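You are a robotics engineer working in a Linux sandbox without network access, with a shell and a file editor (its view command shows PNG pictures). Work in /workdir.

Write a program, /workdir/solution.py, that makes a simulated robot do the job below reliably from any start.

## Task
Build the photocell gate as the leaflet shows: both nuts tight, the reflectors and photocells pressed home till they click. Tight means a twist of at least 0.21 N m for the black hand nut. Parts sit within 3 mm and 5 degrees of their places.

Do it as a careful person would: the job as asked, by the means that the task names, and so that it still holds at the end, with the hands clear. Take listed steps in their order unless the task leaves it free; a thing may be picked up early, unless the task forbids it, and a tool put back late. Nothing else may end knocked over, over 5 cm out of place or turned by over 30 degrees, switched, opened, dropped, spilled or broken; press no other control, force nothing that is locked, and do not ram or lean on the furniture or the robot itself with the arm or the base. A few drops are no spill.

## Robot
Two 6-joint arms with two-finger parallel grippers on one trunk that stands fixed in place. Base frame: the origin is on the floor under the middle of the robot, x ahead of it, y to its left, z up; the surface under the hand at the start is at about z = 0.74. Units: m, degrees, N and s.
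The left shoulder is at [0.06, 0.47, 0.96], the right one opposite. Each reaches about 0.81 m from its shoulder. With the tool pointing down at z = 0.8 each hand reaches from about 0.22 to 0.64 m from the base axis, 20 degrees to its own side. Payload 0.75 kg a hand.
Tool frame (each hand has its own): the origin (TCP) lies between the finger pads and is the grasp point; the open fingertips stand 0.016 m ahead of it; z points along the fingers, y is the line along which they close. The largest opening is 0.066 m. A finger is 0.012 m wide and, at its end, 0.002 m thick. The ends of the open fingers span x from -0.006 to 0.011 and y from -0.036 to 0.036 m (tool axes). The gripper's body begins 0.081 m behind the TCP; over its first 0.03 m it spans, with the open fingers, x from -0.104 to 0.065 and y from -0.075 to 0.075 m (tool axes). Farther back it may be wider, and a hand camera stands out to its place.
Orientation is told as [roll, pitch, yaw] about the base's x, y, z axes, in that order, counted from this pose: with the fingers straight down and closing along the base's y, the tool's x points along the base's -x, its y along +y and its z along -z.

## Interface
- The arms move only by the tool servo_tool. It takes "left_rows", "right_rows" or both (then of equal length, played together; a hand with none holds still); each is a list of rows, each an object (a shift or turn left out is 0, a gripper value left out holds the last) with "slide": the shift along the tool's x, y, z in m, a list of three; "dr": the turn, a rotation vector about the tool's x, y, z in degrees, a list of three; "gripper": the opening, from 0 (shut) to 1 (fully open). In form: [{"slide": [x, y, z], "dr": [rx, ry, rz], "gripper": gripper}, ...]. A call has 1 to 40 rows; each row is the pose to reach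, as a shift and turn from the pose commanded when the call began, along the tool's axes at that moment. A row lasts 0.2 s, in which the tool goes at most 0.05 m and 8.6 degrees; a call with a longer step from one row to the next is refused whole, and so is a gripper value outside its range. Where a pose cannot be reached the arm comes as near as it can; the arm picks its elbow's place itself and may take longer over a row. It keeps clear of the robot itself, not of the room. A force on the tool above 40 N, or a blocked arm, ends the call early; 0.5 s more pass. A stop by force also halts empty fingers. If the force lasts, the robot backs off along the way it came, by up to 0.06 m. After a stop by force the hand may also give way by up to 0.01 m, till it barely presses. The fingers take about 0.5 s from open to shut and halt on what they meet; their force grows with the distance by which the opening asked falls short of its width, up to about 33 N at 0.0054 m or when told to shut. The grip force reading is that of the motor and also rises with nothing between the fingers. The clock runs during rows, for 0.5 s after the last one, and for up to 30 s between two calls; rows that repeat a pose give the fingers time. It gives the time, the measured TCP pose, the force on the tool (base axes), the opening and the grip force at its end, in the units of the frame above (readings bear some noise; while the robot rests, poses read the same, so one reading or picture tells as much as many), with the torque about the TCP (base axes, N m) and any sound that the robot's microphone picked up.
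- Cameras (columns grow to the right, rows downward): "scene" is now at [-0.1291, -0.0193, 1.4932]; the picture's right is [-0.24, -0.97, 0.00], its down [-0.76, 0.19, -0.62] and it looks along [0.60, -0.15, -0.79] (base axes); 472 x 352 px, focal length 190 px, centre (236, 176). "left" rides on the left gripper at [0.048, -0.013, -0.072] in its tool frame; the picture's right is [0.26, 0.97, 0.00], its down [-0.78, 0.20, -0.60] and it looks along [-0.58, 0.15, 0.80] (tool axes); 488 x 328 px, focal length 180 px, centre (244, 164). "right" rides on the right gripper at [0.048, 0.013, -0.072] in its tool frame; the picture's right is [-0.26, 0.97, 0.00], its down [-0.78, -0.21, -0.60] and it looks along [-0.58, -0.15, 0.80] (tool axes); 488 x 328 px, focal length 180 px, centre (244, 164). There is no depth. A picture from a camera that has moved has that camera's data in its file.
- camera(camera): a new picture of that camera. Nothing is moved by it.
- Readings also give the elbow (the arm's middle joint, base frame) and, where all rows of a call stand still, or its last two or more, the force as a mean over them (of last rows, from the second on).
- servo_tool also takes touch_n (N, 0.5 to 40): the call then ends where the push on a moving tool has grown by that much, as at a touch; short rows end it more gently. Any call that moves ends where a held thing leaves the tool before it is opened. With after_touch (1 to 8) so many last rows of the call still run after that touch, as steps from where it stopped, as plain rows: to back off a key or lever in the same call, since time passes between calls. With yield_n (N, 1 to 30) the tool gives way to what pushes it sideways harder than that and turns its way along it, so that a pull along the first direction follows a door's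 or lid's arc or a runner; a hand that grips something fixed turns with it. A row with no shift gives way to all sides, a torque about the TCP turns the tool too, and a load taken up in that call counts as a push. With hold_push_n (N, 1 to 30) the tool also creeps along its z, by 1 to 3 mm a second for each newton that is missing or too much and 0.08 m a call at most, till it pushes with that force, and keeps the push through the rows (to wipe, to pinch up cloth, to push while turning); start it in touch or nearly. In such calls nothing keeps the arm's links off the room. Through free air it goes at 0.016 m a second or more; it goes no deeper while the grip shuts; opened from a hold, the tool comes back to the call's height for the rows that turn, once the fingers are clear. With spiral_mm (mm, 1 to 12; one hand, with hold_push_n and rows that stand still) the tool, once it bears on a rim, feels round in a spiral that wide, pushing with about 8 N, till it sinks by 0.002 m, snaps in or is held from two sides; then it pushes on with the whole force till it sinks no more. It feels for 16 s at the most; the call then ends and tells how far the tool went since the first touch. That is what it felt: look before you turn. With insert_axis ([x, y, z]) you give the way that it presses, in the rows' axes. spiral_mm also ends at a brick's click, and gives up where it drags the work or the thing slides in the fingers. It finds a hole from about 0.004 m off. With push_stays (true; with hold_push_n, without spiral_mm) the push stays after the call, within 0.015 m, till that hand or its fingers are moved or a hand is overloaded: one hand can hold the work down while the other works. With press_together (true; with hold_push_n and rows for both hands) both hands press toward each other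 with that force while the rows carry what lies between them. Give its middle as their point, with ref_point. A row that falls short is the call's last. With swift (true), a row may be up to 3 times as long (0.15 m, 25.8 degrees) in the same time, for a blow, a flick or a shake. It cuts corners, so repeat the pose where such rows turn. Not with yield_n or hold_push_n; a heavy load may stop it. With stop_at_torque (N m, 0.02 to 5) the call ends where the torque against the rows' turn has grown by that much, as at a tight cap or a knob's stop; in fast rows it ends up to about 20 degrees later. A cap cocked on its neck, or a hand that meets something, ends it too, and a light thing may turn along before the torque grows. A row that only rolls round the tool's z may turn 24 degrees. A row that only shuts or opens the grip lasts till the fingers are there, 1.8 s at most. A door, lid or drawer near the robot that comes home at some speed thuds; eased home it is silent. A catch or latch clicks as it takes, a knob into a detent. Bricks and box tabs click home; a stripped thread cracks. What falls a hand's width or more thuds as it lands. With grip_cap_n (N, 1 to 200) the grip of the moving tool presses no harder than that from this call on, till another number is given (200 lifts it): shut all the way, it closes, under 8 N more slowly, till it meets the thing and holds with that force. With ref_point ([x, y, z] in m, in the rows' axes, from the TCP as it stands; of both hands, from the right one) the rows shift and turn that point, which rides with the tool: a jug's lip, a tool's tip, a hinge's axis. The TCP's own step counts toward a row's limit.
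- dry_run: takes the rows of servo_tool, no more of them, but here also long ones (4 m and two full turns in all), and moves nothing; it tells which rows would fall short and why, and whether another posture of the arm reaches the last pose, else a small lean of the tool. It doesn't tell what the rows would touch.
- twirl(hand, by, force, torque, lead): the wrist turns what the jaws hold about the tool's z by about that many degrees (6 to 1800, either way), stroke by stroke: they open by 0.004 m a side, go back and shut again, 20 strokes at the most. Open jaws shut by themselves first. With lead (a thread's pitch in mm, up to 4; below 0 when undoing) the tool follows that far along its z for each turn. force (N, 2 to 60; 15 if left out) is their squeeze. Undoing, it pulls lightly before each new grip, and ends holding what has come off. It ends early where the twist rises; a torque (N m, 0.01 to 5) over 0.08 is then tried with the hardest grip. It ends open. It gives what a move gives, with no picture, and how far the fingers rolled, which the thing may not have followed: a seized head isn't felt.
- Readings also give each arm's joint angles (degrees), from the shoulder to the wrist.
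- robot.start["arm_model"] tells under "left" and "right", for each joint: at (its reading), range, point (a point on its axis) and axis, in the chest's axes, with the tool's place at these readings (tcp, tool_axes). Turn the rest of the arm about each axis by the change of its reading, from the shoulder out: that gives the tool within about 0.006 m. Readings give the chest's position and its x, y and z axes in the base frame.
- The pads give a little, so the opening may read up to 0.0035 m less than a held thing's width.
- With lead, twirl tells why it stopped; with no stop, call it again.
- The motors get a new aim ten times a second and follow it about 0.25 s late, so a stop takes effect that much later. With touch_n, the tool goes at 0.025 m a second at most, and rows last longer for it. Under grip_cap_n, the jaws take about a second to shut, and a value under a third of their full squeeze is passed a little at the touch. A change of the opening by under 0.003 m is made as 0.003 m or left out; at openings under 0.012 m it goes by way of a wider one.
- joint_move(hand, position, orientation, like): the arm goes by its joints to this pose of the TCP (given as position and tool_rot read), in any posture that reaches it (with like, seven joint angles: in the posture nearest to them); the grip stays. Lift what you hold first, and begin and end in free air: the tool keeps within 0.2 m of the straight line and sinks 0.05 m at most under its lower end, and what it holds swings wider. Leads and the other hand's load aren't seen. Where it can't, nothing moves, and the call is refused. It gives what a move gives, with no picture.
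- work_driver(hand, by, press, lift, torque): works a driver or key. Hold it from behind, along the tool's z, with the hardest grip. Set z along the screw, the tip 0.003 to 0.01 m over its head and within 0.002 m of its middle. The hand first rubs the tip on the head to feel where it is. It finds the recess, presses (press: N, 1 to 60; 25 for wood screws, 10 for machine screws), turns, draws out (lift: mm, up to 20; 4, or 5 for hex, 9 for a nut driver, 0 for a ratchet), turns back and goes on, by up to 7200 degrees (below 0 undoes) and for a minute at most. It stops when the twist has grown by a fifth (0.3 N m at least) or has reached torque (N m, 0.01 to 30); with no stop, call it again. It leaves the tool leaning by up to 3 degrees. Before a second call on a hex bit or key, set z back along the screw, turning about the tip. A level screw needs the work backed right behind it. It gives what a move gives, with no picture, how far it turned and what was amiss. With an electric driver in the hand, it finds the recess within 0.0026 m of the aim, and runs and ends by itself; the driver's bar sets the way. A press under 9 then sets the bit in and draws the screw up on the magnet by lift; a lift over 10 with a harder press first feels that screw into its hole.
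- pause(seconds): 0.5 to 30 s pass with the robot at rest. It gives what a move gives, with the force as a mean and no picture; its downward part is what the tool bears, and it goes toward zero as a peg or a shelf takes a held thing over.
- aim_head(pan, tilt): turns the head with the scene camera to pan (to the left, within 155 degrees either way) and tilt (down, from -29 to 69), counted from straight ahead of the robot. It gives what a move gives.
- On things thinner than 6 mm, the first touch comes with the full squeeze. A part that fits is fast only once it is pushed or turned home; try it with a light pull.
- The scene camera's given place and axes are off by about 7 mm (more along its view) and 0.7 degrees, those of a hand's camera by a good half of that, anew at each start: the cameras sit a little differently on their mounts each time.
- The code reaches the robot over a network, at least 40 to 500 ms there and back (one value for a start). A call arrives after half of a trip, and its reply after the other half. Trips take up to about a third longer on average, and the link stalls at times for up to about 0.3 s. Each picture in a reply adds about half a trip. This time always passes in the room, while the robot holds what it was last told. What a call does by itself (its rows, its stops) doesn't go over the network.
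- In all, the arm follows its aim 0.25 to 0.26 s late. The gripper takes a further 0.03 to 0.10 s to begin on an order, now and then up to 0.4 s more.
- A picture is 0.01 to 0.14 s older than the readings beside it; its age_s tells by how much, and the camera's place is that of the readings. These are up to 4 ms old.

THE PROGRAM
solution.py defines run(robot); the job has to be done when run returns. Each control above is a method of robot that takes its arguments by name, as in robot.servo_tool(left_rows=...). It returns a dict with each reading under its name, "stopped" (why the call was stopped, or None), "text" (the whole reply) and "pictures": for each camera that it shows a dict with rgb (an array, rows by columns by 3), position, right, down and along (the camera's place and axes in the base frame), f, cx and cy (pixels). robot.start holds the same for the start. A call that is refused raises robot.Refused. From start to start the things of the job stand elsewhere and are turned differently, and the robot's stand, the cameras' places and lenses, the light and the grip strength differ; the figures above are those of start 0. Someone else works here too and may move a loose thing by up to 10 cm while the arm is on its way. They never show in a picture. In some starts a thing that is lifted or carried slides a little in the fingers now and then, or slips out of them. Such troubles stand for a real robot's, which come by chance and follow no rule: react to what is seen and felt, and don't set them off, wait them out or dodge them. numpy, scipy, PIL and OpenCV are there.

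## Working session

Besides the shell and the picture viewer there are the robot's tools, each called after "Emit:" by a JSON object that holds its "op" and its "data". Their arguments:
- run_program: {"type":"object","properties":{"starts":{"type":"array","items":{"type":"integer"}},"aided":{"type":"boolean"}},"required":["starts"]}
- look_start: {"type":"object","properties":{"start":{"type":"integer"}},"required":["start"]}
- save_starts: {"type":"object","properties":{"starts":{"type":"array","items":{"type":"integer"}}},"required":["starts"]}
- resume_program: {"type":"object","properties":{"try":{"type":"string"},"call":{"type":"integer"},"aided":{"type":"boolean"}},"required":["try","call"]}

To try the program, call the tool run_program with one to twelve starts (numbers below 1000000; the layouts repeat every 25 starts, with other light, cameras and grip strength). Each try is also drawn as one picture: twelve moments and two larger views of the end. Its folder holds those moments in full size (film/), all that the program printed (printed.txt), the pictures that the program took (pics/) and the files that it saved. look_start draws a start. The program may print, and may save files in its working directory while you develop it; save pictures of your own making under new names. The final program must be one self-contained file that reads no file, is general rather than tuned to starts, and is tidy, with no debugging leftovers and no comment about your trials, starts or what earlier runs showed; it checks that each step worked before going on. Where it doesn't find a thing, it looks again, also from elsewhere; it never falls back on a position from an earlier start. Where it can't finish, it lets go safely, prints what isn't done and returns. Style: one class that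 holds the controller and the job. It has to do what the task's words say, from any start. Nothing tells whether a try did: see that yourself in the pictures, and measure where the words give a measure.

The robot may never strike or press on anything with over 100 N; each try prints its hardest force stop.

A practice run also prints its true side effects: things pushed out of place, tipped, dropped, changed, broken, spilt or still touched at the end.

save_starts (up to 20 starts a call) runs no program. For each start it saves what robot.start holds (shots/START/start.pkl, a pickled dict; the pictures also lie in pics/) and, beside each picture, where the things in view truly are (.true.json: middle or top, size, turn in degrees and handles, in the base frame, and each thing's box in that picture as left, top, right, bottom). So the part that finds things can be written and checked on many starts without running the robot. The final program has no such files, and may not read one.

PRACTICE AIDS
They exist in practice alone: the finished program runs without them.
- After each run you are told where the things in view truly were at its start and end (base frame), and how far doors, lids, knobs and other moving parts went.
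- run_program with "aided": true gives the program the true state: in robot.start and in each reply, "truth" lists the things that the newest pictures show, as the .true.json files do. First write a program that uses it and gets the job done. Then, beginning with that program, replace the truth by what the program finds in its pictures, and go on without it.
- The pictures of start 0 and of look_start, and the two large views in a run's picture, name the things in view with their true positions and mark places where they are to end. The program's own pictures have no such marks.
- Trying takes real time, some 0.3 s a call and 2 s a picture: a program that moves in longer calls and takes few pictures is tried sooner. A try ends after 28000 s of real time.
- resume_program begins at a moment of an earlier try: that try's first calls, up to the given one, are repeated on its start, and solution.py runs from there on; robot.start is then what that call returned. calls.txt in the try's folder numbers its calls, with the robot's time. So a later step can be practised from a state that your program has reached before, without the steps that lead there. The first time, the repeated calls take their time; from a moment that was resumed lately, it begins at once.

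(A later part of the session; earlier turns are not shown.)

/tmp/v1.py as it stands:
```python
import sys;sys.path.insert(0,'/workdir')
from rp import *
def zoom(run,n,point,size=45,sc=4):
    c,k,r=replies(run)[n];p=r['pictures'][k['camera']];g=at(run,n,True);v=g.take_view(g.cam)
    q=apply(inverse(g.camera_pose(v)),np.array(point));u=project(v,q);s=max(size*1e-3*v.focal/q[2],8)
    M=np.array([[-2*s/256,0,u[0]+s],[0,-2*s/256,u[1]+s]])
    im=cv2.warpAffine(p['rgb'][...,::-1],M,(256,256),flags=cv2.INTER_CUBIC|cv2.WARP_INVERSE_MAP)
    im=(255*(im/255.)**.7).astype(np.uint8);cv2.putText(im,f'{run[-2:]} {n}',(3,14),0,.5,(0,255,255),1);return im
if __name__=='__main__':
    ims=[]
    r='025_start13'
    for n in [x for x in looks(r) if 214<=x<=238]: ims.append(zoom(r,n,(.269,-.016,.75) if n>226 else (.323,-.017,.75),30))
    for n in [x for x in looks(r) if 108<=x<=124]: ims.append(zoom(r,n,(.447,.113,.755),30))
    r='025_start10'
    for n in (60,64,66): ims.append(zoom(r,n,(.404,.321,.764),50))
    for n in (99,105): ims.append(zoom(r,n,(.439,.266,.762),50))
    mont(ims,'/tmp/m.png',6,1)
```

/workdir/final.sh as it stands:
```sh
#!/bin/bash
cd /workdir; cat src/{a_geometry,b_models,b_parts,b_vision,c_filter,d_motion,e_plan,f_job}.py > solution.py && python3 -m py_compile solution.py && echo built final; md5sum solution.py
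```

```bash
cd /workdir && cat src/e_plan.py
```

```text
    # ------------------------------------------------------------ planning

    @staticmethod
    def awkward(hand, tool):
        """A cost for a tool pose: leaning, a turned wrist and a stretched arm are worse."""
        joints = backward(hand, tool)
        return (angle(tool[:3, 2], -Z) / 25 + (joints[5] / 90) ** 2 + (joints[3] / 40) ** 2 + ramp(-joints[2], -55, -30)
                + 1.5 * ramp(joints[1], 64, 70)
                + 2 * (norm(tool[:2, 2]) > 0.1) * max(0, tool[2, 0]))

    def workable(self, hand, kind, tool, obstacles, rise=0.0):
        """The room around a hand that comes down to a tool pose and opens there; below zero if it cannot."""
        shape, above = gripper(hand, HANDLING[kind].opening), lifted(tool, rise + HOVER)
        if over_table(shape, tool) < 1.5 * MM or not (self.reaches(hand, tool) and self.reaches(hand, above, 0.5)):
            return -1
        return min(self.room(shape, pose, obstacles) for pose in [tool] + line(tool, above, 0.03)) - 2.5 * MM

    @staticmethod
    def rise(thing):
        """How far a thing has to be lifted to be free."""
        return 0.03 if thing.parent is None else max(HANDLING[thing.kind].depth * MM + 0.02, 0.03)

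    def picks(self, hand, thing, pose, grasps, obstacles, sequel=lambda grasp: 0):
        """The grasps that can be taken on a thing at a pose, the best first. Costs are only worked out as needed."""
        tools = pose @ grasps.poses
        wrists = tools[:, :3, 3] - tools[:, :3, 2] * WRIST - SHOULDER[hand]
        likely = np.flatnonzero((tools[:, 2, 2] < -0.45) & (np.abs(tools[:, 2, 1]) < 0.3) & (norm(wrists) < 0.61))
        queue = [(grasps.costs[k], 0, k) for k in likely]
        heapify(queue)
        while queue and queue[0][0] < np.inf:
            cost, stage, k = heappop(queue)
            if stage == 0:
                heappush(queue, (cost + self.awkward(hand, tools[k]) + sequel(grasps.poses[k]), 1, k))
            elif stage == 1:
                room = self.workable(hand, thing.kind, tools[k], obstacles, self.rise(thing) - 0.03)
                if room > -4 * MM:
                    heappush(queue, (cost + 3 * ramp(-room, -0.012, 0) - 2 * min(room, 0) / MM, 2, k))
            else:
                yield cost, grasps.poses[k]

    def entries(self, kind, place):
        """The poses, all alike, at which a part begins to go on at its place."""
        base = self.pose(self.base)
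        if kind in ("reflector", "post"):
            mouth = apply(base, np.array([place, 0, HANDLING[kind].seat + HANDLING[kind].depth]) * MM)
        elif kind == "photocell":
            mouth = apply(self.pose(self.fitted("bar", 0)), np.array([place, 0, 15]) * MM)
        elif kind == "bar":
            tips = [apply(self.pose(self.fitted("post", x)), Z * 143 * MM) for x in POST_PLACES]
            mouth, base = np.mean(tips, 0), turn(Z, heading(tips[1] - tips[0]) - heading(base[:3, 0])) @ base
        else:
            mouth = apply(self.pose(self.fitted("post", place)), Z * (113 if kind == "block" else 143) * MM)
        return [frame(mouth, base[:3, :3]) @ turn(Z, spin) for spin in range(90 * (kind == "block"), 360, HANDLING[kind].period)]

    def best_entry(self, kind, place, grasp):
        """The cost and the number of the best of those poses for a grasp, if the hand has room at any."""
        obstacles = self.obstacles(*[self.fitted("post", place)] if kind == "block" else [])
        depth, options = HANDLING[kind].depth * MM, []
        tools = [lifted(entry, -depth) @ grasp for entry in self.entries(kind, place)]
        for cost, k in sorted((self.awkward("left", tool), k) for k, tool in enumerate(tools)):
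            if options and cost > min(options)[0]:
                break
            room = self.workable("left", kind, tools[k], obstacles, depth + 0.03 * (kind == "block")) + 2 * MM
            if room > 0:
                options.append((cost + 2 * ramp(-room, -0.008, 0), k))
        return min(options, default=None)

    def fitting_grasp(self, thing, pose, place):
        """The cost of the best grasp with which the left hand takes a part from a pose to its place, and the grasp."""
        if pose[2, 2] < 0.9 and thing.kind != "post":
            return None
        for cost, grasp in islice(self.picks("left", thing, pose, grasp_set(thing.kind, "fit"), self.obstacles(thing)), 12):
            if place is None or self.best_entry(thing.kind, place, grasp):
                return cost, grasp
        return None

    def free_spots(self, thing, obstacles):
        """Places on the table for a thing with their costs, the best first: roomy, and near the left arm."""
        spots = grid(np.arange(0.2, 0.7, 0.02), np.arange(-0.4, 0.6, 0.02))
        points = np.vstack([apply(pose, shape.probes) for shape, pose, _ in obstacles])
        needs = 0.7 * np.clip(points[:, 2] - TABLE - 0.05, 0, 0.09)
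        size = norm(thing.shape.half[:2]) if thing.kind != "bar" else 0.03
        room = np.min([cKDTree(points[needs >= need, :2]).query(spots)[0] - need
                       for need in (0, 0.02, 0.04, 0.06) if np.any(needs >= need)], 0) - size
        reach = norm(spots - SHOULDER["left"][:2])
        costs = (3 * ramp(-room, -0.05, 0) + 15 * np.maximum(reach - 0.53, 0) + 3 * (reach > 0.56)
                 + 2 * norm(spots - self.middle(thing)[:2]) + 2 * ramp(self.off_table(spots), -0.1, -0.03))
        good = np.flatnonzero((room > 5 * MM) & (self.off_table(spots) < -0.025 - size) & (reach > 0.27))
        return np.c_[costs, spots][good[np.argsort(costs[good])]]

    @staticmethod
    def rests(hand, kind, grasp):
        """Poses on the table that a grasp allows, with costs: the more moves are left to upright, the higher."""
        if kind in ("block", "bar"):
            attitudes = [(0, UPRIGHT), (0, UPSIDE_DOWN)] + [(20, ON_END), (20, inverse(ON_END)), (40, ON_SIDE),
                                                           (40, inverse(ON_SIDE))] * (kind == "block")
        else:
            sideways = turn(unit(grasp[:3, 1] * [1, 1, 0]), 90)
            attitudes = [(0, UPRIGHT), (20, sideways), (20, inverse(sideways)), (40, UPSIDE_DOWN)]
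        for cost, rest in attitudes:
            _, roll, pitch = rest[2, :3] @ grasp[:3, :3]
            if abs(roll) < 0.3 and pitch < -0.49:
                rest = on_table(kind, frame(-(rest[:3, :3] @ MODELS[kind].middle)) @ rest)
                drop = max(1.6 * MM - over_table(gripper(hand, HANDLING[kind].opening), rest @ grasp), 0)
                yield cost + 4 * drop / MM + 8 * (1 + pitch) ** 2, lifted(rest, drop)

    def put_down_pose(self, hand, thing, grasp, spots, obstacles):
        """The cost of the best pose in which a hand can set a thing down with a grasp, and that pose."""
        best = (np.inf, None)
        for rest_cost, rest in self.rests(hand, thing.kind, grasp):
            tool = rest @ grasp
            for cost, *spot in spots[norm(spots[:, 1:] - SHOULDER[hand][:2]) < 0.59 + WRIST * norm(tool[:2, 2])][:40]:
                if rest_cost + cost + angle(tool[:3, 2], -Z) / 25 > best[0]:
                    break
                for swing in (0, 30, -30, 60, -60):
                    yaw = heading(spot - SHOULDER[hand][:2]) + swing - heading(np.cross(tool[:3, 1], Z))
                    pose = frame((*spot, 0)) @ turn(Z, yaw) @ rest
                    total = rest_cost + cost + self.awkward(hand, pose @ grasp)
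                    if (total < best[0] and self.workable(hand, thing.kind, pose @ grasp, obstacles) > 4 * MM
                            and self.room(thing.shape, pose, obstacles) > 0.012):
                        best = (total, pose)
        return best

    def site(self):
        """The room that the finished gate takes up, as a list of obstacles."""
        return [(MODELS["gate"], self.base.local, 0)]

    def plan_move(self, thing, keep_out):
        """The hand, the grasp and the new pose that best bring a thing upright within the left arm's reach."""
        obstacles, best = self.obstacles(thing), (np.inf, None)
        spots = self.free_spots(thing, obstacles + keep_out)
        for hand in HANDS:
            def sequel(grasp):
                return min((cost for cost, _ in self.rests(hand, thing.kind, squared(thing.kind, grasp))), default=np.inf)

            tried, least = [], np.min(spots[norm(spots[:, 1:] - SHOULDER[hand][:2]) < 0.66, 0], initial=50)
            for cost, grasp in self.picks(hand, thing, self.pose(thing), grasp_set(thing.kind, "move"), obstacles, sequel):
                if cost + least > best[0] or len(tried) > 30:
                    break
                held = squared(thing.kind, grasp)
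                attitude = np.r_[held[2, :3], held[2, 3] * 20, held[0, :3] * (thing.kind == "block")]
                if not any(norm(attitude - other) < 0.01 for other in tried):
                    tried.append(attitude)
                    more, pose = self.put_down_pose(hand, thing, held, spots, obstacles)
                    best = min(best, (cost - sequel(grasp) + more, (hand, grasp, pose)), key=lambda option: option[0])
        return best[1]

    def base_trouble(self, pose):
        """How hard it is to build on the base at a pose: out of the left arm's reach, or where its hand needs room."""
        stations = apply(pose, np.array([[x, 0, 0] for x in POST_PLACES + PEG_PLACES]) * MM)[:, :2]
        reach, shoulder = norm(stations - SHOULDER["left"][:2]), SHOULDER["left"][:2]
        needed = [(HANDOVER, 0.17)] + [(self.middle(post)[:2], 0.145) for post in self.all_of("post") if post.seat is None]
        needed += [(shoulder + 0.58 * unit(bar.local[:2, 3] - shoulder), 0.17) for bar in self.all_of("bar")
                   if norm(bar.local[:2, 3] - shoulder) > 0.58]
        return (60 * max(reach.max() - 0.5, 0) + 60 * max(0.26 - reach.min(), 0)
                + 200 * max(stations[:, 1].max() + 0.145 - WALL, 0)
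                + sum(80 * max(distance - norm(stations - place).min(), 0) for place, distance in needed))

    @staticmethod
    def bar_trouble(pose):
        """How far the left hand has to lean to grip the middle of the bar at a pose."""
        leans = np.arange(-60, 61, 5)
        wrists = apply(pose, np.c_[np.sin(leans * DEG), 0 * leans, np.cos(leans * DEG)] * (WRIST + 0.02)) - SHOULDER["left"]
        return np.min(np.abs(leans) / 12 + 150 * np.maximum(norm(wrists) - 0.575, 0))

    @staticmethod
    def grazed(shape, poses, things, margin):
        """The things that a shape comes within a margin of on its way, and nearer than it starts."""
        return [thing for thing in things if min(gap(shape, pose, thing.shape, thing.local) for pose in poses)
                < min(gap(shape, poses[0], thing.shape, thing.local) - 2 * MM, margin)]

    def plan_tow(self, thing, trouble):
        """The cheapest straight pull at one end of a long thing: hand, grasp, poses on the way and parts in the way."""
        start, loose = self.pose(thing), [other for other in self.things if other is not thing and self.is_loose(other)]
        fixed, now, options = self.obstacles(thing, *loose), trouble(start), []
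        for end in POST_PLACES:
            for pull in grid(np.arange(0.24, 0.6, 0.02), np.arange(-0.1, 0.58, 0.02)) - apply(start, X * end * MM)[:2]:
                if norm(pull) > 0.02 and pull @ start[:2, 0] * np.sign(end) > -0.5 * norm(pull):
                    cost = trouble(towed(start, end * MM, pull, [1])[0])
                    if cost < now - 0.7:
                        options.append((cost + 4 * norm(pull), end, tuple(pull)))
        best = (np.inf, None)
        for cost, end, pull in sorted(options):
            if cost > best[0]:
                break
            poses = towed(start, end * MM, np.array(pull), np.linspace(0, 1, int(norm(np.array(pull)) / 0.025) + 2))
            least = min(self.room(thing.shape, start, fixed) - 2 * MM, 0.012)
            if (self.off_table(apply(poses[-1], thing.shape.hull)).max() > -0.015
                    or any(self.room(thing.shape, pose, fixed) < least for pose in poses[::-1])):
                continue
            in_way = self.grazed(thing.shape, poses, loose, 0.022)
            obstacles = self.obstacles(thing, *in_way)
            for hand in HANDS if cost + 0.7 * len(in_way) < best[0] else ():
                for more, grasp in islice(self.picks(hand, thing, start, grasp_set(thing.kind, end), obstacles), 6):
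                    tools, total = [pose @ grasp for pose in poses], cost + 0.3 * more + 0.7 * len(in_way)
                    if total < best[0] and all(self.workable(hand, thing.kind, tool, fixed) > 0 for tool in tools[::-2]):
                        rest = [other for other in loose if not any(other is blocker for blocker in in_way)]
                        brushed = self.grazed(gripper(hand, HANDLING[thing.kind].opening), tools, rest, 0.015)
                        best = min(best, (total + 0.7 * len(brushed), (hand, grasp, poses, in_way + brushed)),
                                   key=lambda option: option[0])
        return best[1]

    def plan_rake(self, bar):
        """The hand and the two poses between which its open fingers best draw the bar toward the robot."""
        start, obstacles, best = bar.local, self.obstacles(bar), (np.inf, None)
        for hand in HANDS:
            for cost, grasp in islice(self.picks(hand, bar, start, straddles(), obstacles), 40):
                # The bar swings about a point on the other side of its middle.
                place = round(apply(grasp, PAD)[0], 3) or MM
                hitch, pivot = apply(start, [X * place, -X * 0.009 / place])
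                for more, length in enumerate((0.06, 0.035)):
                    pull = -length * start[:3, 1] * np.sign(start[0, 1])
                    end = frame(pivot) @ turn(Z, heading(hitch + pull - pivot) - heading(hitch - pivot)) @ frame(-pivot) @ start
                    if (cost + 3 * more < best[0] and self.workable(hand, "bar", frame(pull) @ start @ grasp, obstacles) > 0
                            and self.room(bar.shape, end, self.obstacles(bar, *self.all_of("leaflet"))) > -3 * MM):
                        best = (cost + 3 * more, (hand, start @ grasp, frame(pull) @ start @ grasp))
        return best[1]

    @staticmethod
    def is_loose(thing):
        return thing.parent is None and thing.kind not in FIXED + ("base",)
```

```bash
cd /workdir && ./final.sh && mkdir -p finals && cp solution.py finals/v1.py && cp -r src src031 && wc solution.py && grep -n "truth\|open(" solution.py; python3 -m pyflakes solution.py 2>&1 | head
```

```text
built final
55b163da6e5bcf81ad22ade71bb06892  solution.py
  1947  13093 108315 solution.py
python3.13: No module named pyflakes
```

Emit:
{"op": "run_program", "data": {"starts": [1000,1001,1002,1003,1004,1005,1006,1007,1008,1009,1010,1011]}}

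```text
start 1000: the program ran to its end; ended at 2042 s after 970 calls; force stops 0; side effects: none; picture: runs/031_start1000/film.png
truly, at the start (base frame, m): gate base middle [0.47, 0.025, 0.759], turned -90.0 degrees; gate post middle [0.56, 0.296, 0.816], turned -90.0 degrees; guide block middle [0.344, 0.085, 0.755], turned 110.0 degrees; gate post middle [0.56, 0.244, 0.816], turned -90.0 degrees; guide block middle [0.338, 0.197, 0.755], turned 171.0 degrees; cross bar middle [0.61, 0.054, 0.747], turned 77.0 degrees; black hand nut middle [0.634, -0.267, 0.748], turned -156.0 degrees; black hand nut middle [0.455, -0.165, 0.748], turned -64.0 degrees; barrel photocell middle [0.253, -0.245, 0.783], turned 68.0 degrees; reflector middle [0.305, -0.222, 0.747], turned -148.0 degrees; barrel photocell middle [0.509, -0.33, 0.783], turned 133.0 degrees; reflector middle [0.312, -0.319, 0.747], turned -96.0 degrees; barrel photocell middle [0.562, -0.318, 0.783], turned -153.0 degrees; reflector middle [0.341, -0.006, 0.747], turned -111.0 degrees
truly, at the end (base frame, m): gate base middle [0.386, 0.302, 0.759], turned -102.0 degrees; gate post middle [0.407, 0.408, 0.825], turned -104.0 degrees; guide block middle [0.364, 0.196, 0.793], turned 77.0 degrees; gate post middle [0.364, 0.196, 0.825], turned -13.0 degrees; guide block middle [0.407, 0.408, 0.793], turned -104.0 degrees; cross bar middle [0.385, 0.302, 0.875], turned -102.0 degrees; black hand nut middle [0.407, 0.408, 0.891], turned -78.0 degrees; black hand nut middle [0.363, 0.196, 0.891], turned -101.0 degrees; barrel photocell middle [0.385, 0.302, 0.885], turned 105.0 degrees; reflector middle [0.386, 0.302, 0.761], turned -55.0 degrees; barrel photocell middle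 [0.395, 0.352, 0.885], turned -144.0 degrees; reflector middle [0.396, 0.353, 0.761], turned -17.0 degrees; barrel photocell middle [0.374, 0.251, 0.885], turned -146.0 degrees; reflector middle [0.375, 0.251, 0.761], turned -113.0 degrees
Setback: the base is not where it was
Setback: the block slipped out of the fingers
Setback: the nut is not where it was
Setback: the nut is not where it was
The gate is built.

start 1001: the program ran to its end; ended at 1751 s after 837 calls; force stops 0; side effects: none; picture: runs/031_start1001/film.png
truly, at the start (base frame, m): gate base middle [0.422, 0.052, 0.759], turned 20.0 degrees; gate post middle [0.56, 0.296, 0.816], turned -90.0 degrees; guide block middle [0.349, 0.241, 0.755], turned 87.0 degrees; gate post middle [0.56, 0.244, 0.816], turned -90.0 degrees; guide block middle [0.637, 0.348, 0.755], turned -159.0 degrees; cross bar middle [0.621, 0.037, 0.747], turned -82.0 degrees; black hand nut middle [0.417, -0.077, 0.748], turned 77.0 degrees; black hand nut middle [0.632, -0.378, 0.748], turned -100.0 degrees; barrel photocell middle [0.279, -0.337, 0.783], turned -83.0 degrees; reflector middle [0.712, -0.31, 0.747], turned 20.0 degrees; barrel photocell middle [0.374, -0.136, 0.783], turned 121.0 degrees; reflector middle [0.256, -0.17, 0.747], turned 51.0 degrees; barrel photocell middle [0.661, -0.349, 0.753], turned 92.0 degrees; reflector middle [0.473, -0.307, 0.747], turned 8.0 degrees
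truly, at the end (base frame, m): gate base middle [0.351, 0.275, 0.759], turned 86.0 degrees; gate post middle [0.343, 0.167, 0.826], turned -95.0 degrees; guide block middle [0.343, 0.167, 0.793], turned 85.0 degrees; gate post middle [0.357, 0.382, 0.826], turned -6.0 degrees; guide block middle [0.357, 0.383, 0.793], turned -96.0 degrees; cross bar middle [0.349, 0.275, 0.875], turned -94.0 degrees; black hand nut middle [0.356, 0.382, 0.891], turned 104.0 degrees; black hand nut middle [0.342, 0.167, 0.891], turned -176.0 degrees; barrel photocell middle [0.349, 0.275, 0.886], turned -7.0 degrees; reflector middle [0.348, 0.223, 0.761], turned 76.0 degrees; barrel photocell middle [0.353, 0.326, 0.886], turned 175.0 degrees; reflector middle [0.354, 0.327, 0.761], turned 137.0 degrees; barrel photocell middle [0.346, 0.223, 0.886], turned 154.0 degrees; reflector middle [0.351, 0.275, 0.761], turned 80.0 degrees
Setback: the nut is not where it was
Setback: the nut is not where it was
Setback: the nut does not lie as it seemed to
Setback: no photocell can be got hold of
Setback: the photocell is not where it was
Setback: the photocell is not where it was
Setback: the photocell is not where it was
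Setback: the photocell is not where it was
Setback: the photocell is not where it was
Setback: the photocell is not where it was
The gate is built.

start 1002: the program ran to its end; ended at 1493 s after 696 calls; force stops 0; side effects: none; picture: runs/031_start1002/film.png
truly, at the start (base frame, m): gate base middle [0.47, 0.025, 0.759], turned -90.0 degrees; gate post middle [0.56, 0.296, 0.816], turned -90.0 degrees; guide block middle [0.338, 0.329, 0.755], turned 141.0 degrees; gate post middle [0.56, 0.244, 0.816], turned -90.0 degrees; guide block middle [0.514, 0.445, 0.755], turned 93.0 degrees; cross bar middle [0.598, 0.033, 0.747], turned 104.0 degrees; black hand nut middle [0.343, -0.049, 0.748], turned 156.0 degrees; black hand nut middle [0.681, -0.196, 0.748], turned 90.0 degrees; barrel photocell middle [0.377, 0.011, 0.783], turned -43.0 degrees; reflector middle [0.338, 0.101, 0.747], turned 18.0 degrees; barrel photocell middle [0.483, -0.27, 0.783], turned -94.0 degrees; reflector middle [0.511, -0.142, 0.747], turned -179.0 degrees; barrel photocell middle [0.365, -0.238, 0.783], turned 84.0 degrees; reflector middle [0.547, -0.212, 0.747], turned 118.0 degrees
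truly, at the end (base frame, m): gate base middle [0.361, 0.33, 0.759], turned -73.0 degrees; gate post middle [0.329, 0.433, 0.825], turned -76.0 degrees; guide block middle [0.328, 0.434, 0.793], turned 106.0 degrees; gate post middle [0.393, 0.227, 0.825], turned -76.0 degrees; guide block middle [0.393, 0.227, 0.793], turned 105.0 degrees; cross bar middle [0.361, 0.331, 0.875], turned 107.0 degrees; black hand nut middle [0.393, 0.227, 0.891], turned 153.0 degrees; black hand nut middle [0.329, 0.434, 0.891], turned 133.0 degrees; barrel photocell middle [0.377, 0.281, 0.885], turned -10.0 degrees; reflector middle [0.376, 0.281, 0.761], turned 50.0 degrees; barrel photocell middle [0.346, 0.381, 0.885], turned -16.0 degrees; reflector middle [0.361, 0.33, 0.761], turned -117.0 degrees; barrel photocell middle [0.361, 0.331, 0.885], turned 134.0 degrees; reflector middle [0.345, 0.38, 0.761], turned -135.0 degrees
Setback: the block is not where it was
Setback: the block is not where it was
The gate is built.

start 1003: the program ran to its end; ended at 1490 s after 710 calls; force stops 0; side effects: none; picture: runs/031_start1003/film.png
truly, at the start (base frame, m): gate base middle [0.41, 0.052, 0.759], turned -3.0 degrees; gate post middle [0.56, 0.296, 0.816], turned -90.0 degrees; guide block middle [0.262, 0.256, 0.755], turned -24.0 degrees; gate post middle [0.56, 0.244, 0.816], turned -90.0 degrees; guide block middle [0.485, 0.165, 0.755], turned -11.0 degrees; cross bar middle [0.61, 0.059, 0.747], turned -81.0 degrees; black hand nut middle [0.529, -0.119, 0.748], turned 174.0 degrees; black hand nut middle [0.703, -0.182, 0.748], turned 120.0 degrees; barrel photocell middle [0.387, -0.217, 0.783], turned -116.0 degrees; reflector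 middle [0.445, -0.137, 0.747], turned 144.0 degrees; barrel photocell middle [0.538, -0.043, 0.783], turned -89.0 degrees; reflector middle [0.367, -0.281, 0.747], turned 156.0 degrees; barrel photocell middle [0.527, -0.251, 0.783], turned -87.0 degrees; reflector middle [0.53, -0.301, 0.747], turned -128.0 degrees
truly, at the end (base frame, m): gate base middle [0.374, 0.254, 0.759], turned 68.0 degrees; gate post middle [0.333, 0.154, 0.825], turned -115.0 degrees; guide block middle [0.415, 0.354, 0.793], turned 66.0 degrees; gate post middle [0.415, 0.354, 0.825], turned -24.0 degrees; guide block middle [0.333, 0.154, 0.793], turned 66.0 degrees; cross bar middle [0.375, 0.254, 0.875], turned -112.0 degrees; black hand nut middle [0.415, 0.354, 0.891], turned -18.0 degrees; black hand nut middle [0.334, 0.154, 0.891], turned 115.0 degrees; barrel photocell middle [0.394, 0.302, 0.885], turned -66.0 degrees; reflector middle [0.394, 0.302, 0.761], turned -163.0 degrees; barrel photocell middle [0.375, 0.254, 0.885], turned -52.0 degrees; reflector middle [0.374, 0.254, 0.761], turned -136.0 degrees; barrel photocell middle [0.355, 0.206, 0.885], turned -31.0 degrees; reflector middle [0.355, 0.206, 0.761], turned -90.0 degrees
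The gate is built.

start 1004: the program ran to its end; ended at 1651 s after 711 calls; force stops 0; side effects: none; picture: runs/031_start1004/film.png
truly, at the start (base frame, m): gate base middle [0.37, 0.144, 0.759], turned 23.0 degrees; gate post middle [0.56, 0.296, 0.816], turned -90.0 degrees; guide block middle [0.4, 0.343, 0.755], turned 163.0 degrees; gate post middle [0.56, 0.244, 0.816], turned -90.0 degrees; guide block middle [0.652, 0.34, 0.755], turned -174.0 degrees; cross bar middle [0.597, 0.062, 0.747], turned 74.0 degrees; black hand nut middle [0.507, -0.3, 0.748], turned -89.0 degrees; black hand nut middle [0.399, -0.054, 0.748], turned 138.0 degrees; barrel photocell middle [0.643, -0.338, 0.783], turned 94.0 degrees; reflector middle [0.519, -0.359, 0.747], turned -162.0 degrees; barrel photocell middle [0.431, -0.233, 0.783], turned 164.0 degrees; reflector middle [0.488, -0.11, 0.747], turned -139.0 degrees; barrel photocell middle [0.506, -0.054, 0.783], turned 93.0 degrees; reflector middle [0.46, -0.179, 0.747], turned -76.0 degrees
truly, at the end (base frame, m): gate base middle [0.369, 0.267, 0.759], turned 59.0 degrees; gate post middle [0.313, 0.174, 0.825], turned -124.0 degrees; guide block middle [0.313, 0.174, 0.793], turned -123.0 degrees; gate post middle [0.425, 0.359, 0.825], turned -34.0 degrees; guide block middle [0.425, 0.359, 0.793], turned -124.0 degrees; cross bar middle [0.369, 0.267, 0.875], turned -121.0 degrees; black hand nut middle [0.313, 0.174, 0.891], turned -138.0 degrees; black hand nut middle [0.425, 0.359, 0.891], turned -110.0 degrees; barrel photocell middle [0.343, 0.222, 0.885], turned 152.0 degrees; reflector middle [0.342, 0.222, 0.761], turned -119.0 degrees; barrel photocell middle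 [0.369, 0.267, 0.885], turned -137.0 degrees; reflector middle [0.396, 0.311, 0.761], turned -78.0 degrees; barrel photocell middle [0.396, 0.311, 0.885], turned 108.0 degrees; reflector middle [0.369, 0.267, 0.761], turned -27.0 degrees
The gate is built.

start 1005: the program ran to its end; ended at 1790 s after 847 calls; force stops 1, the hardest at 40 N; side effects: none; picture: runs/031_start1005/film.png
truly, at the start (base frame, m): gate base middle [0.488, 0.024, 0.759], turned -95.0 degrees; gate post middle [0.56, 0.296, 0.816], turned -90.0 degrees; guide block middle [0.546, 0.395, 0.755], turned -52.0 degrees; gate post middle [0.56, 0.244, 0.816], turned -90.0 degrees; guide block middle [0.337, -0.026, 0.755], turned 42.0 degrees; cross bar middle [0.376, 0.27, 0.747], turned -26.0 degrees; black hand nut middle [0.292, -0.258, 0.748], turned -164.0 degrees; black hand nut middle [0.465, -0.298, 0.748], turned 61.0 degrees; barrel photocell middle [0.604, -0.03, 0.783], turned -62.0 degrees; reflector middle [0.513, -0.211, 0.747], turned 101.0 degrees; barrel photocell middle [0.589, 0.096, 0.783], turned 71.0 degrees; reflector middle [0.394, -0.229, 0.747], turned 148.0 degrees; barrel photocell middle [0.382, -0.146, 0.783], turned -151.0 degrees; reflector middle [0.575, -0.085, 0.747], turned -177.0 degrees
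truly, at the end (base frame, m): gate base middle [0.4, 0.244, 0.759], turned -73.0 degrees; gate post middle [0.368, 0.347, 0.825], turned -75.0 degrees; guide block middle [0.368, 0.347, 0.793], turned -75.0 degrees; gate post middle [0.432, 0.141, 0.825], turned -74.0 degrees; guide block middle [0.432, 0.141, 0.793], turned 106.0 degrees; cross bar middle [0.4, 0.244, 0.875], turned -73.0 degrees; black hand nut middle [0.432, 0.141, 0.891], turned -179.0 degrees; black hand nut middle [0.368, 0.347, 0.891], turned 58.0 degrees; barrel photocell middle [0.4, 0.244, 0.885], turned -15.0 degrees; reflector middle [0.385, 0.294, 0.761], turned 163.0 degrees; barrel photocell middle [0.385, 0.293, 0.885], turned 75.0 degrees; reflector middle [0.416, 0.194, 0.761], turned -163.0 degrees; barrel photocell middle [0.415, 0.194, 0.885], turned -102.0 degrees; reflector middle [0.4, 0.244, 0.761], turned -100.0 degrees
Setback: the block does not go on
The gate is built.

start 1006: the program ran to its end; ended at 1538 s after 727 calls; force stops 0; side effects: none; picture: runs/031_start1006/film.png
truly, at the start (base frame, m): gate base middle [0.361, 0.054, 0.759], turned 110.0 degrees; gate post middle [0.56, 0.296, 0.816], turned -90.0 degrees; guide block middle [0.453, 0.293, 0.755], turned -152.0 degrees; gate post middle [0.56, 0.244, 0.816], turned -90.0 degrees; guide block middle [0.506, 0.152, 0.755], turned 107.0 degrees; cross bar middle [0.636, 0.03, 0.747], turned -92.0 degrees; black hand nut middle [0.48, -0.238, 0.748], turned -80.0 degrees; barrel photocell middle [0.66, -0.344, 0.783], turned -30.0 degrees; reflector middle [0.717, -0.302, 0.747], turned -51.0 degrees; barrel photocell middle [0.511, -0.122, 0.783], turned -97.0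 degrees; reflector middle [0.536, 0.078, 0.747], turned 114.0 degrees; barrel photocell middle [0.49, -0.366, 0.783], turned -66.0 degrees; reflector middle [0.413, -0.279, 0.747], turned -24.0 degrees
truly, at the end (base frame, m): gate base middle [0.325, 0.23, 0.759], turned 102.0 degrees; gate post middle [0.301, 0.336, 0.825], turned -80.0 degrees; guide block middle [0.302, 0.336, 0.793], turned -80.0 degrees; guide block middle [0.348, 0.125, 0.793], turned 101.0 degrees; cross bar middle [0.324, 0.23, 0.875], turned -77.0 degrees; black hand nut middle [0.301, 0.336, 0.891], turned -49.0 degrees; black hand nut middle [0.347, 0.124, 0.891], turned 169.0 degrees; barrel photocell middle [0.312, 0.281, 0.885], turned 41.0 degrees; reflector middle [0.314, 0.281, 0.761], turned 21.0 degrees; barrel photocell middle [0.335, 0.179, 0.885], turned -68.0 degrees; reflector middle [0.336, 0.179, 0.761], turned 110.0 degrees; barrel photocell middle [0.324, 0.23, 0.885], turned -5.0 degrees; reflector middle [0.325, 0.23, 0.761], turned 18.0 degrees
The gate is built.

start 1007: the program ran to its end; ended at 2007 s after 837 calls; force stops 0; side effects: none; picture: runs/031_start1007/film.png
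truly, at the start (base frame, m): gate base middle [0.459, 0.075, 0.759], turned 80.0 degrees; gate post middle [0.56, 0.296, 0.816], turned -90.0 degrees; guide block middle [0.54, 0.377, 0.755], turned -99.0 degrees; gate post middle [0.56, 0.244, 0.816], turned -90.0 degrees; guide block middle [0.269, 0.205, 0.755], turned -109.0 degrees; cross bar middle [0.587, 0.082, 0.747], turned -88.0 degrees; black hand nut middle [0.431, -0.359, 0.748], turned 105.0 degrees; black hand nut middle [0.359, -0.198, 0.748], turned -45.0 degrees; barrel photocell middle [0.546, -0.164, 0.783], turned 9.0 degrees; reflector middle [0.42, -0.207, 0.747], turned 99.0 degrees; barrel photocell middle [0.623, -0.225, 0.783], turned -114.0 degrees; reflector middle [0.488, -0.265, 0.747], turned 99.0 degrees; barrel photocell middle [0.743, -0.183, 0.783], turned -166.0 degrees; reflector middle [0.289, -0.297, 0.747], turned 69.0 degrees; leaflet middle [0.749, 0.102, 0.873], turned -97.0 degrees
truly, at the end (base frame, m): gate base middle [0.344, 0.353, 0.759], turned 110.0 degrees; gate post middle [0.306, 0.455, 0.825], turned -72.0 degrees; guide block middle [0.306, 0.454, 0.793], turned -72.0 degrees; gate post middle [0.381, 0.252, 0.825], turned -72.0 degrees; guide block middle [0.381, 0.252, 0.793], turned -72.0 degrees; cross bar middle [0.343, 0.353, 0.875], turned -70.0 degrees; black hand nut middle [0.306, 0.454, 0.891], turned 122.0 degrees; black hand nut middle [0.381, 0.251, 0.891], turned -56.0 degrees; barrel photocell middle [0.361, 0.304, 0.885], turned 108.0 degrees; reflector middle [0.362, 0.305, 0.761], turned 166.0 degrees; barrel photocell middle [0.343, 0.353, 0.885], turned -16.0 degrees; reflector middle [0.326, 0.402, 0.761], turned 171.0 degrees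; barrel photocell middle [0.325, 0.401, 0.885], turned -86.0 degrees; reflector middle [0.344, 0.353, 0.761], turned 135.0 degrees
Setback: the reflector is not where it was
The gate is built.

start 1008: the program ran to its end; ended at 1441 s after 693 calls; force stops 0; side effects: none; picture: runs/031_start1008/film.png
truly, at the start (base frame, m): gate base middle [0.49, 0.034, 0.759], turned -88.0 degrees; gate post middle [0.56, 0.296, 0.816], turned -90.0 degrees; guide block middle [0.48, 0.356, 0.755], turned 68.0 degrees; gate post middle [0.56, 0.244, 0.816], turned -90.0 degrees; guide block middle [0.664, 0.351, 0.755], turned 132.0 degrees; cross bar middle [0.586, 0.059, 0.747], turned -87.0 degrees; black hand nut middle [0.366, 0.086, 0.748], turned -26.0 degrees; black hand nut middle [0.615, -0.379, 0.748], turned 64.0 degrees; barrel photocell middle [0.382, -0.024, 0.783], turned 112.0 degrees; reflector middle [0.345, -0.207, 0.747], turned 169.0 degrees; barrel photocell middle [0.557, -0.253, 0.785], turned -104.0 degrees; reflector middle [0.322, -0.381, 0.747], turned -27.0 degrees; barrel photocell middle [0.258, -0.132, 0.783], turned 173.0 degrees; reflector middle [0.412, -0.222, 0.747], turned -129.0 degrees
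truly, at the end (base frame, m): gate base middle [0.36, 0.339, 0.759], turned -69.0 degrees; gate post middle [0.321, 0.44, 0.825], turned -72.0 degrees; guide block middle [0.398, 0.238, 0.793], turned 108.0 degrees; gate post middle [0.398, 0.239, 0.825], turned -72.0 degrees; guide block middle [0.321, 0.44, 0.793], turned 109.0 degrees; cross bar middle [0.359, 0.339, 0.875], turned -69.0 degrees; black hand nut middle [0.397, 0.238, 0.891], turned -56.0 degrees; black hand nut middle [0.32, 0.44, 0.891], turned 72.0 degrees; barrel photocell middle [0.377, 0.29, 0.885], turned -65.0 degrees; reflector middle [0.341, 0.388, 0.761], turned -126.0 degrees; barrel photocell middle [0.34, 0.387, 0.885], turned -24.0 degrees; reflector middle [0.36, 0.339, 0.761], turned 51.0 degrees; barrel photocell middle [0.359, 0.339, 0.885], turned -155.0 degrees; reflector middle [0.378, 0.291, 0.761], turned -61.0 degrees
The gate is built.

start 1009: the program ran to its end; ended at 1519 s after 690 calls; force stops 0; side effects: none; picture: runs/031_start1009/film.png
truly, at the start (base frame, m): gate base middle [0.487, 0.061, 0.759], turned -93.0 degrees; gate post middle [0.56, 0.296, 0.816], turned -90.0 degrees; guide block middle [0.424, 0.297, 0.755], turned 29.0 degrees; gate post middle [0.56, 0.244, 0.816], turned -90.0 degrees; guide block middle [0.244, 0.056, 0.755], turned -45.0 degrees; cross bar middle [0.588, 0.057, 0.747], turned -86.0 degrees; black hand nut middle [0.359, -0.024, 0.748], turned -33.0 degrees; black hand nut middle [0.648, -0.149, 0.748], turned 59.0 degrees; barrel photocell middle [0.443, -0.129, 0.783], turned 73.0 degrees; reflector middle [0.321, -0.332, 0.747], turned -164.0 degrees; barrel photocell middle [0.435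, -0.226, 0.783], turned 151.0 degrees; reflector middle [0.382, -0.121, 0.747], turned 21.0 degrees; barrel photocell middle [0.372, -0.271, 0.783], turned -36.0 degrees; reflector middle [0.363, 0.1, 0.747], turned -72.0 degrees
truly, at the end (base frame, m): gate base middle [0.371, 0.341, 0.759], turned -70.0 degrees; gate post middle [0.335, 0.443, 0.825], turned -73.0 degrees; guide block middle [0.335, 0.443, 0.793], turned 108.0 degrees; gate post middle [0.407, 0.239, 0.825], turned -73.0 degrees; guide block middle [0.407, 0.239, 0.793], turned 107.0 degrees; cross bar middle [0.37, 0.341, 0.875], turned -70.0 degrees; black hand nut middle [0.407, 0.239, 0.891], turned -34.0 degrees; black hand nut middle [0.334, 0.443, 0.891], turned 121.0 degrees; barrel photocell middle [0.388, 0.292, 0.885], turned 122.0 degrees; reflector middle [0.354, 0.39, 0.761], turned -99.0 degrees; barrel photocell middle [0.37, 0.341, 0.885], turned -144.0 degrees; reflector middle [0.371, 0.341, 0.761], turned 57.0 degrees; barrel photocell middle [0.352, 0.39, 0.885], turned 43.0 degrees; reflector middle [0.389, 0.292, 0.761], turned -53.0 degrees
Setback: the reflector is not where it was
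The gate is built.

start 1010: the program ran to its end; ended at 1446 s after 659 calls; force stops 0; side effects: none; picture: runs/031_start1010/film.png
truly, at the start (base frame, m): gate base middle [0.409, 0.305, 0.759], turned -91.0 degrees; gate post middle [0.56, 0.296, 0.816], turned -90.0 degrees; guide block middle [0.543, 0.404, 0.755], turned 14.0 degrees; gate post middle [0.56, 0.244, 0.816], turned -90.0 degrees; guide block middle [0.611, 0.107, 0.755], turned -137.0 degrees; cross bar middle [0.413, 0.012, 0.747], turned -98.0 degrees; black hand nut middle [0.604, -0.383, 0.748], turned -178.0 degrees; black hand nut middle [0.492, -0.032, 0.748], turned -95.0 degrees; barrel photocell middle [0.525, 0.023, 0.783], turned -156.0 degrees; reflector middle [0.747, -0.27, 0.747], turned -108.0 degrees; barrel photocell middle [0.658, -0.262, 0.783], turned 0.0 degrees; reflector middle [0.535, -0.199, 0.747], turned 86.0 degrees; barrel photocell middle [0.29, -0.282, 0.783], turned 137.0 degrees; reflector middle [0.28, -0.174, 0.747], turned -18.0 degrees; leaflet middle [0.797, 0.045, 0.873], turned -86.0 degrees
truly, at the end (base frame, m): gate base middle [0.409, 0.305, 0.759], turned -91.0 degrees; gate post middle [0.411, 0.413, 0.825], turned -94.0 degrees; guide block middle [0.411, 0.413, 0.793], turned 87.0 degrees; gate post middle [0.407, 0.197, 0.825], turned -3.0 degrees; guide block middle [0.407, 0.197, 0.793], turned -93.0 degrees; cross bar middle [0.409, 0.305, 0.875], turned -91.0 degrees; black hand nut middle [0.41, 0.413, 0.891], turned 176.0 degrees; black hand nut middle [0.407, 0.197, 0.891], turned -95.0 degrees; barrel photocell middle [0.408, 0.305, 0.885], turned -143.0 degrees; reflector middle [0.41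, 0.357, 0.761], turned -6.0 degrees; barrel photocell middle [0.407, 0.253, 0.885], turned 71.0 degrees; reflector middle [0.409, 0.305, 0.761], turned 174.0 degrees; barrel photocell middle [0.41, 0.357, 0.885], turned -165.0 degrees; reflector middle [0.408, 0.253, 0.761], turned 26.0 degrees
The gate is built.

start 1011: the program ran to its end; ended at 1699 s after 760 calls; force stops 0; side effects: none; picture: runs/031_start1011/film.png
truly, at the start (base frame, m): gate base middle [0.475, 0.045, 0.759], turned -88.0 degrees; gate post middle [0.56, 0.296, 0.816], turned -90.0 degrees; guide block middle [0.487, 0.239, 0.755], turned 149.0 degrees; gate post middle [0.56, 0.244, 0.816], turned -90.0 degrees; guide block middle [0.344, 0.157, 0.755], turned 114.0 degrees; cross bar middle [0.591, 0.072, 0.747], turned -98.0 degrees; black hand nut middle [0.376, -0.057, 0.748], turned -166.0 degrees; black hand nut middle [0.492, -0.205, 0.748], turned -122.0 degrees; barrel photocell middle [0.611, -0.14, 0.785], turned 149.0 degrees; reflector middle [0.534, -0.322, 0.747], turned 129.0 degrees; barrel photocell middle [0.421, -0.251, 0.783], turned -168.0 degrees; reflector middle [0.336, -0.19, 0.747], turned -48.0 degrees; barrel photocell middle [0.552, -0.173, 0.783], turned 76.0 degrees; reflector middle [0.387, 0.054, 0.747], turned -50.0 degrees
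truly, at the end (base frame, m): gate base middle [0.385, 0.379, 0.759], turned -78.0 degrees; gate post middle [0.362, 0.485, 0.825], turned -81.0 degrees; guide block middle [0.362, 0.485, 0.793], turned -81.0 degrees; gate post middle [0.408, 0.274, 0.825], turned 9.0 degrees; guide block middle [0.408, 0.274, 0.793], turned 99.0 degrees; cross bar middle [0.384, 0.38, 0.875], turned -78.0 degrees; black hand nut middle [0.408, 0.274, 0.891], turned 132.0 degrees; black hand nut middle [0.362, 0.485, 0.891], turned -122.0 degrees; barrel photocell middle [0.384, 0.38, 0.885], turned -153.0 degrees; reflector middle [0.374, 0.43, 0.761], turned -148.0 degrees; barrel photocell middle [0.395, 0.329, 0.885], turned -92.0 degrees; reflector middle [0.385, 0.379, 0.761], turned -6.0 degrees; barrel photocell middle [0.373, 0.431, 0.885], turned -74.0 degrees; reflector middle [0.396, 0.328, 0.761], turned -22.0 degrees
Setback: the reflector is not where it was
Setback: the photocell slipped out of the fingers
The gate is built.
```

View /workdir/runs/031_start1001/film.png

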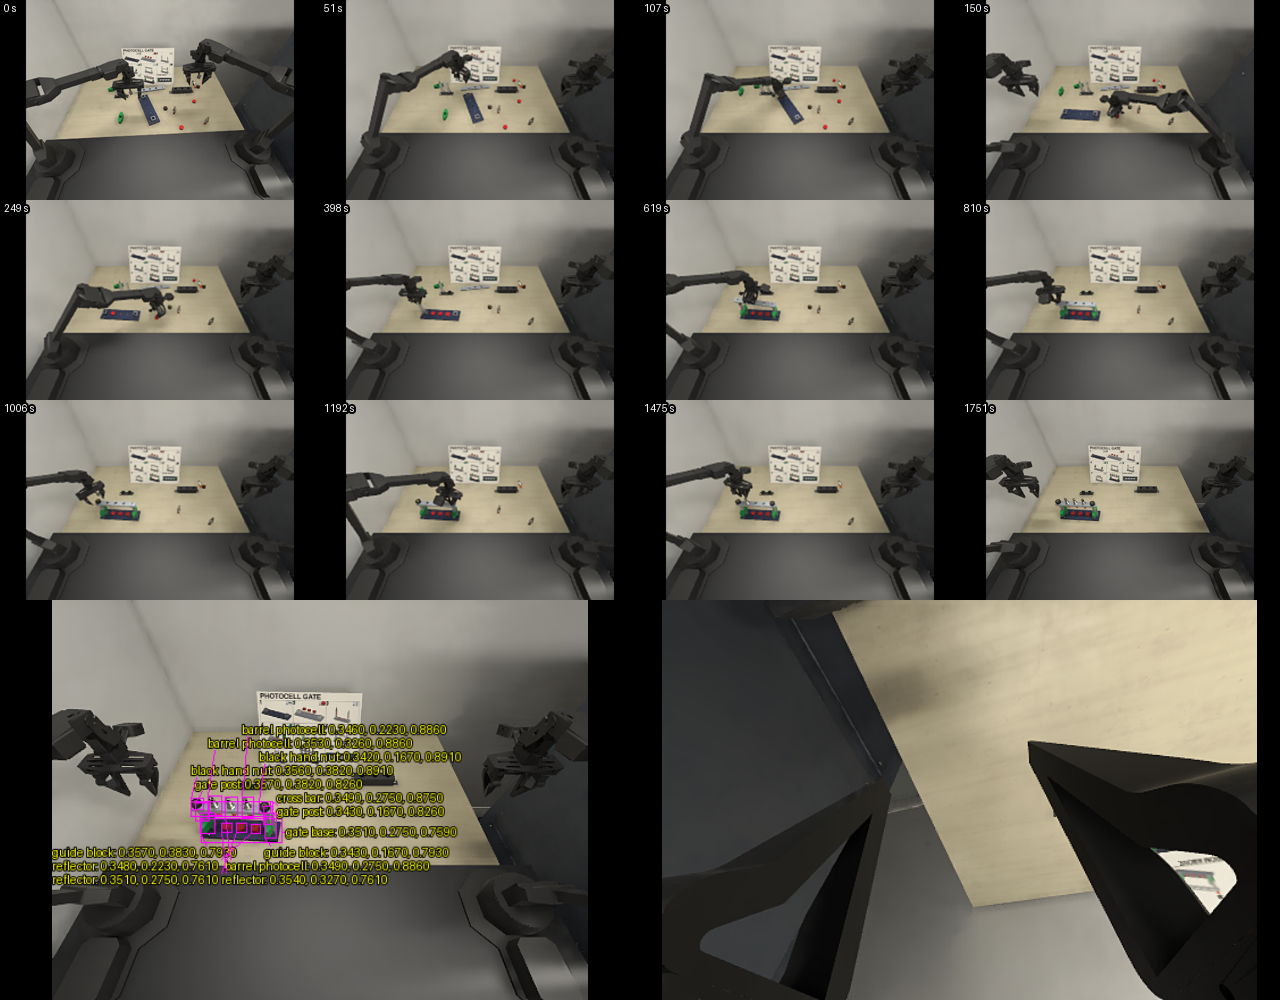

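```bash
cd /workdir && ls runs/031_start1005 && ls runs/031_start1005/film && head -c 1500 runs/031_start1005/calls.txt && grep -n -i "stop" runs/031_start1005/calls.txt | grep -v stop_at | head
```

```text
calls.txt
film
film.png
pics
printed.txt
solution.py
00_0s.png
01_51s.png
02_109s.png
03_166s.png
04_267s.png
05_415s.png
06_637s.png
07_833s.png
08_1037s.png
09_1226s.png
10_1518s.png
11_1790s.png
1 0.9 s joint_move
2 5.9 s servo_tool
3 6.8 s joint_move
4 11.0 s servo_tool
5 12.2 s aim_head
6 12.3 s camera
7 18.6 s servo_tool
8 18.7 s camera
9 22.7 s servo_tool
10 22.8 s camera
11 26.9 s servo_tool
12 27.0 s camera
13 30.8 s servo_tool
14 30.9 s camera
15 35.2 s servo_tool
16 35.3 s camera
17 38.3 s servo_tool
18 43.6 s servo_tool
19 43.7 s camera
20 46.8 s servo_tool
21 46.9 s camera
22 50.6 s servo_tool
23 50.7 s camera
24 54.6 s servo_tool
25 54.7 s camera
26 59.0 s servo_tool
27 59.1 s camera
28 62.9 s servo_tool
29 63.0 s camera
30 65.4 s servo_tool
31 65.5 s camera
32 67.4 s servo_tool
33 68.8 s servo_tool
34 71.0 s servo_tool
35 71.1 s camera
36 80.3 s servo_tool
37 80.4 s camera
38 82.7 s servo_tool
39 85.0 s servo_tool
40 87.0 s servo_tool
41 88.9 s servo_tool
42 89.0 s camera
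43 97.6 s servo_tool
44 97.7 s camera
45 99.9 s servo_tool
46 100.0 s camera
47 101.9 s servo_tool
48 103.3 s servo_tool
49 104.6 s servo_tool
50 106.0 s servo_tool
51 107.4 s servo_tool
52 108.8 s servo_tool
53 110.0 s servo_tool
54 111.2 s servo_tool
55 112.5 s servo_tool
56 113.7 s servo_tool
57 114.9 s servo_tool
58 116.1 s servo_tool
59 117.0 s servo_tool
60 117.8 s servo_tool
61 118.6 s servo_tool
62 120.8 s servo_tool
63 122.9 s servo_tool
64 124.7 s servo_tool
65 124.8 s camera
66 130.2 s servo_tool
67 134.7 s servo_tool
68 134.8 s camera
69 137.1 s servo_tool
70 137.2 s camera
71 139.1 s servo_tool
72 140.5 s servo_tool
73 141.9 s servo_tool
74 144.2 s servo_tool
75 144.3 s came
```

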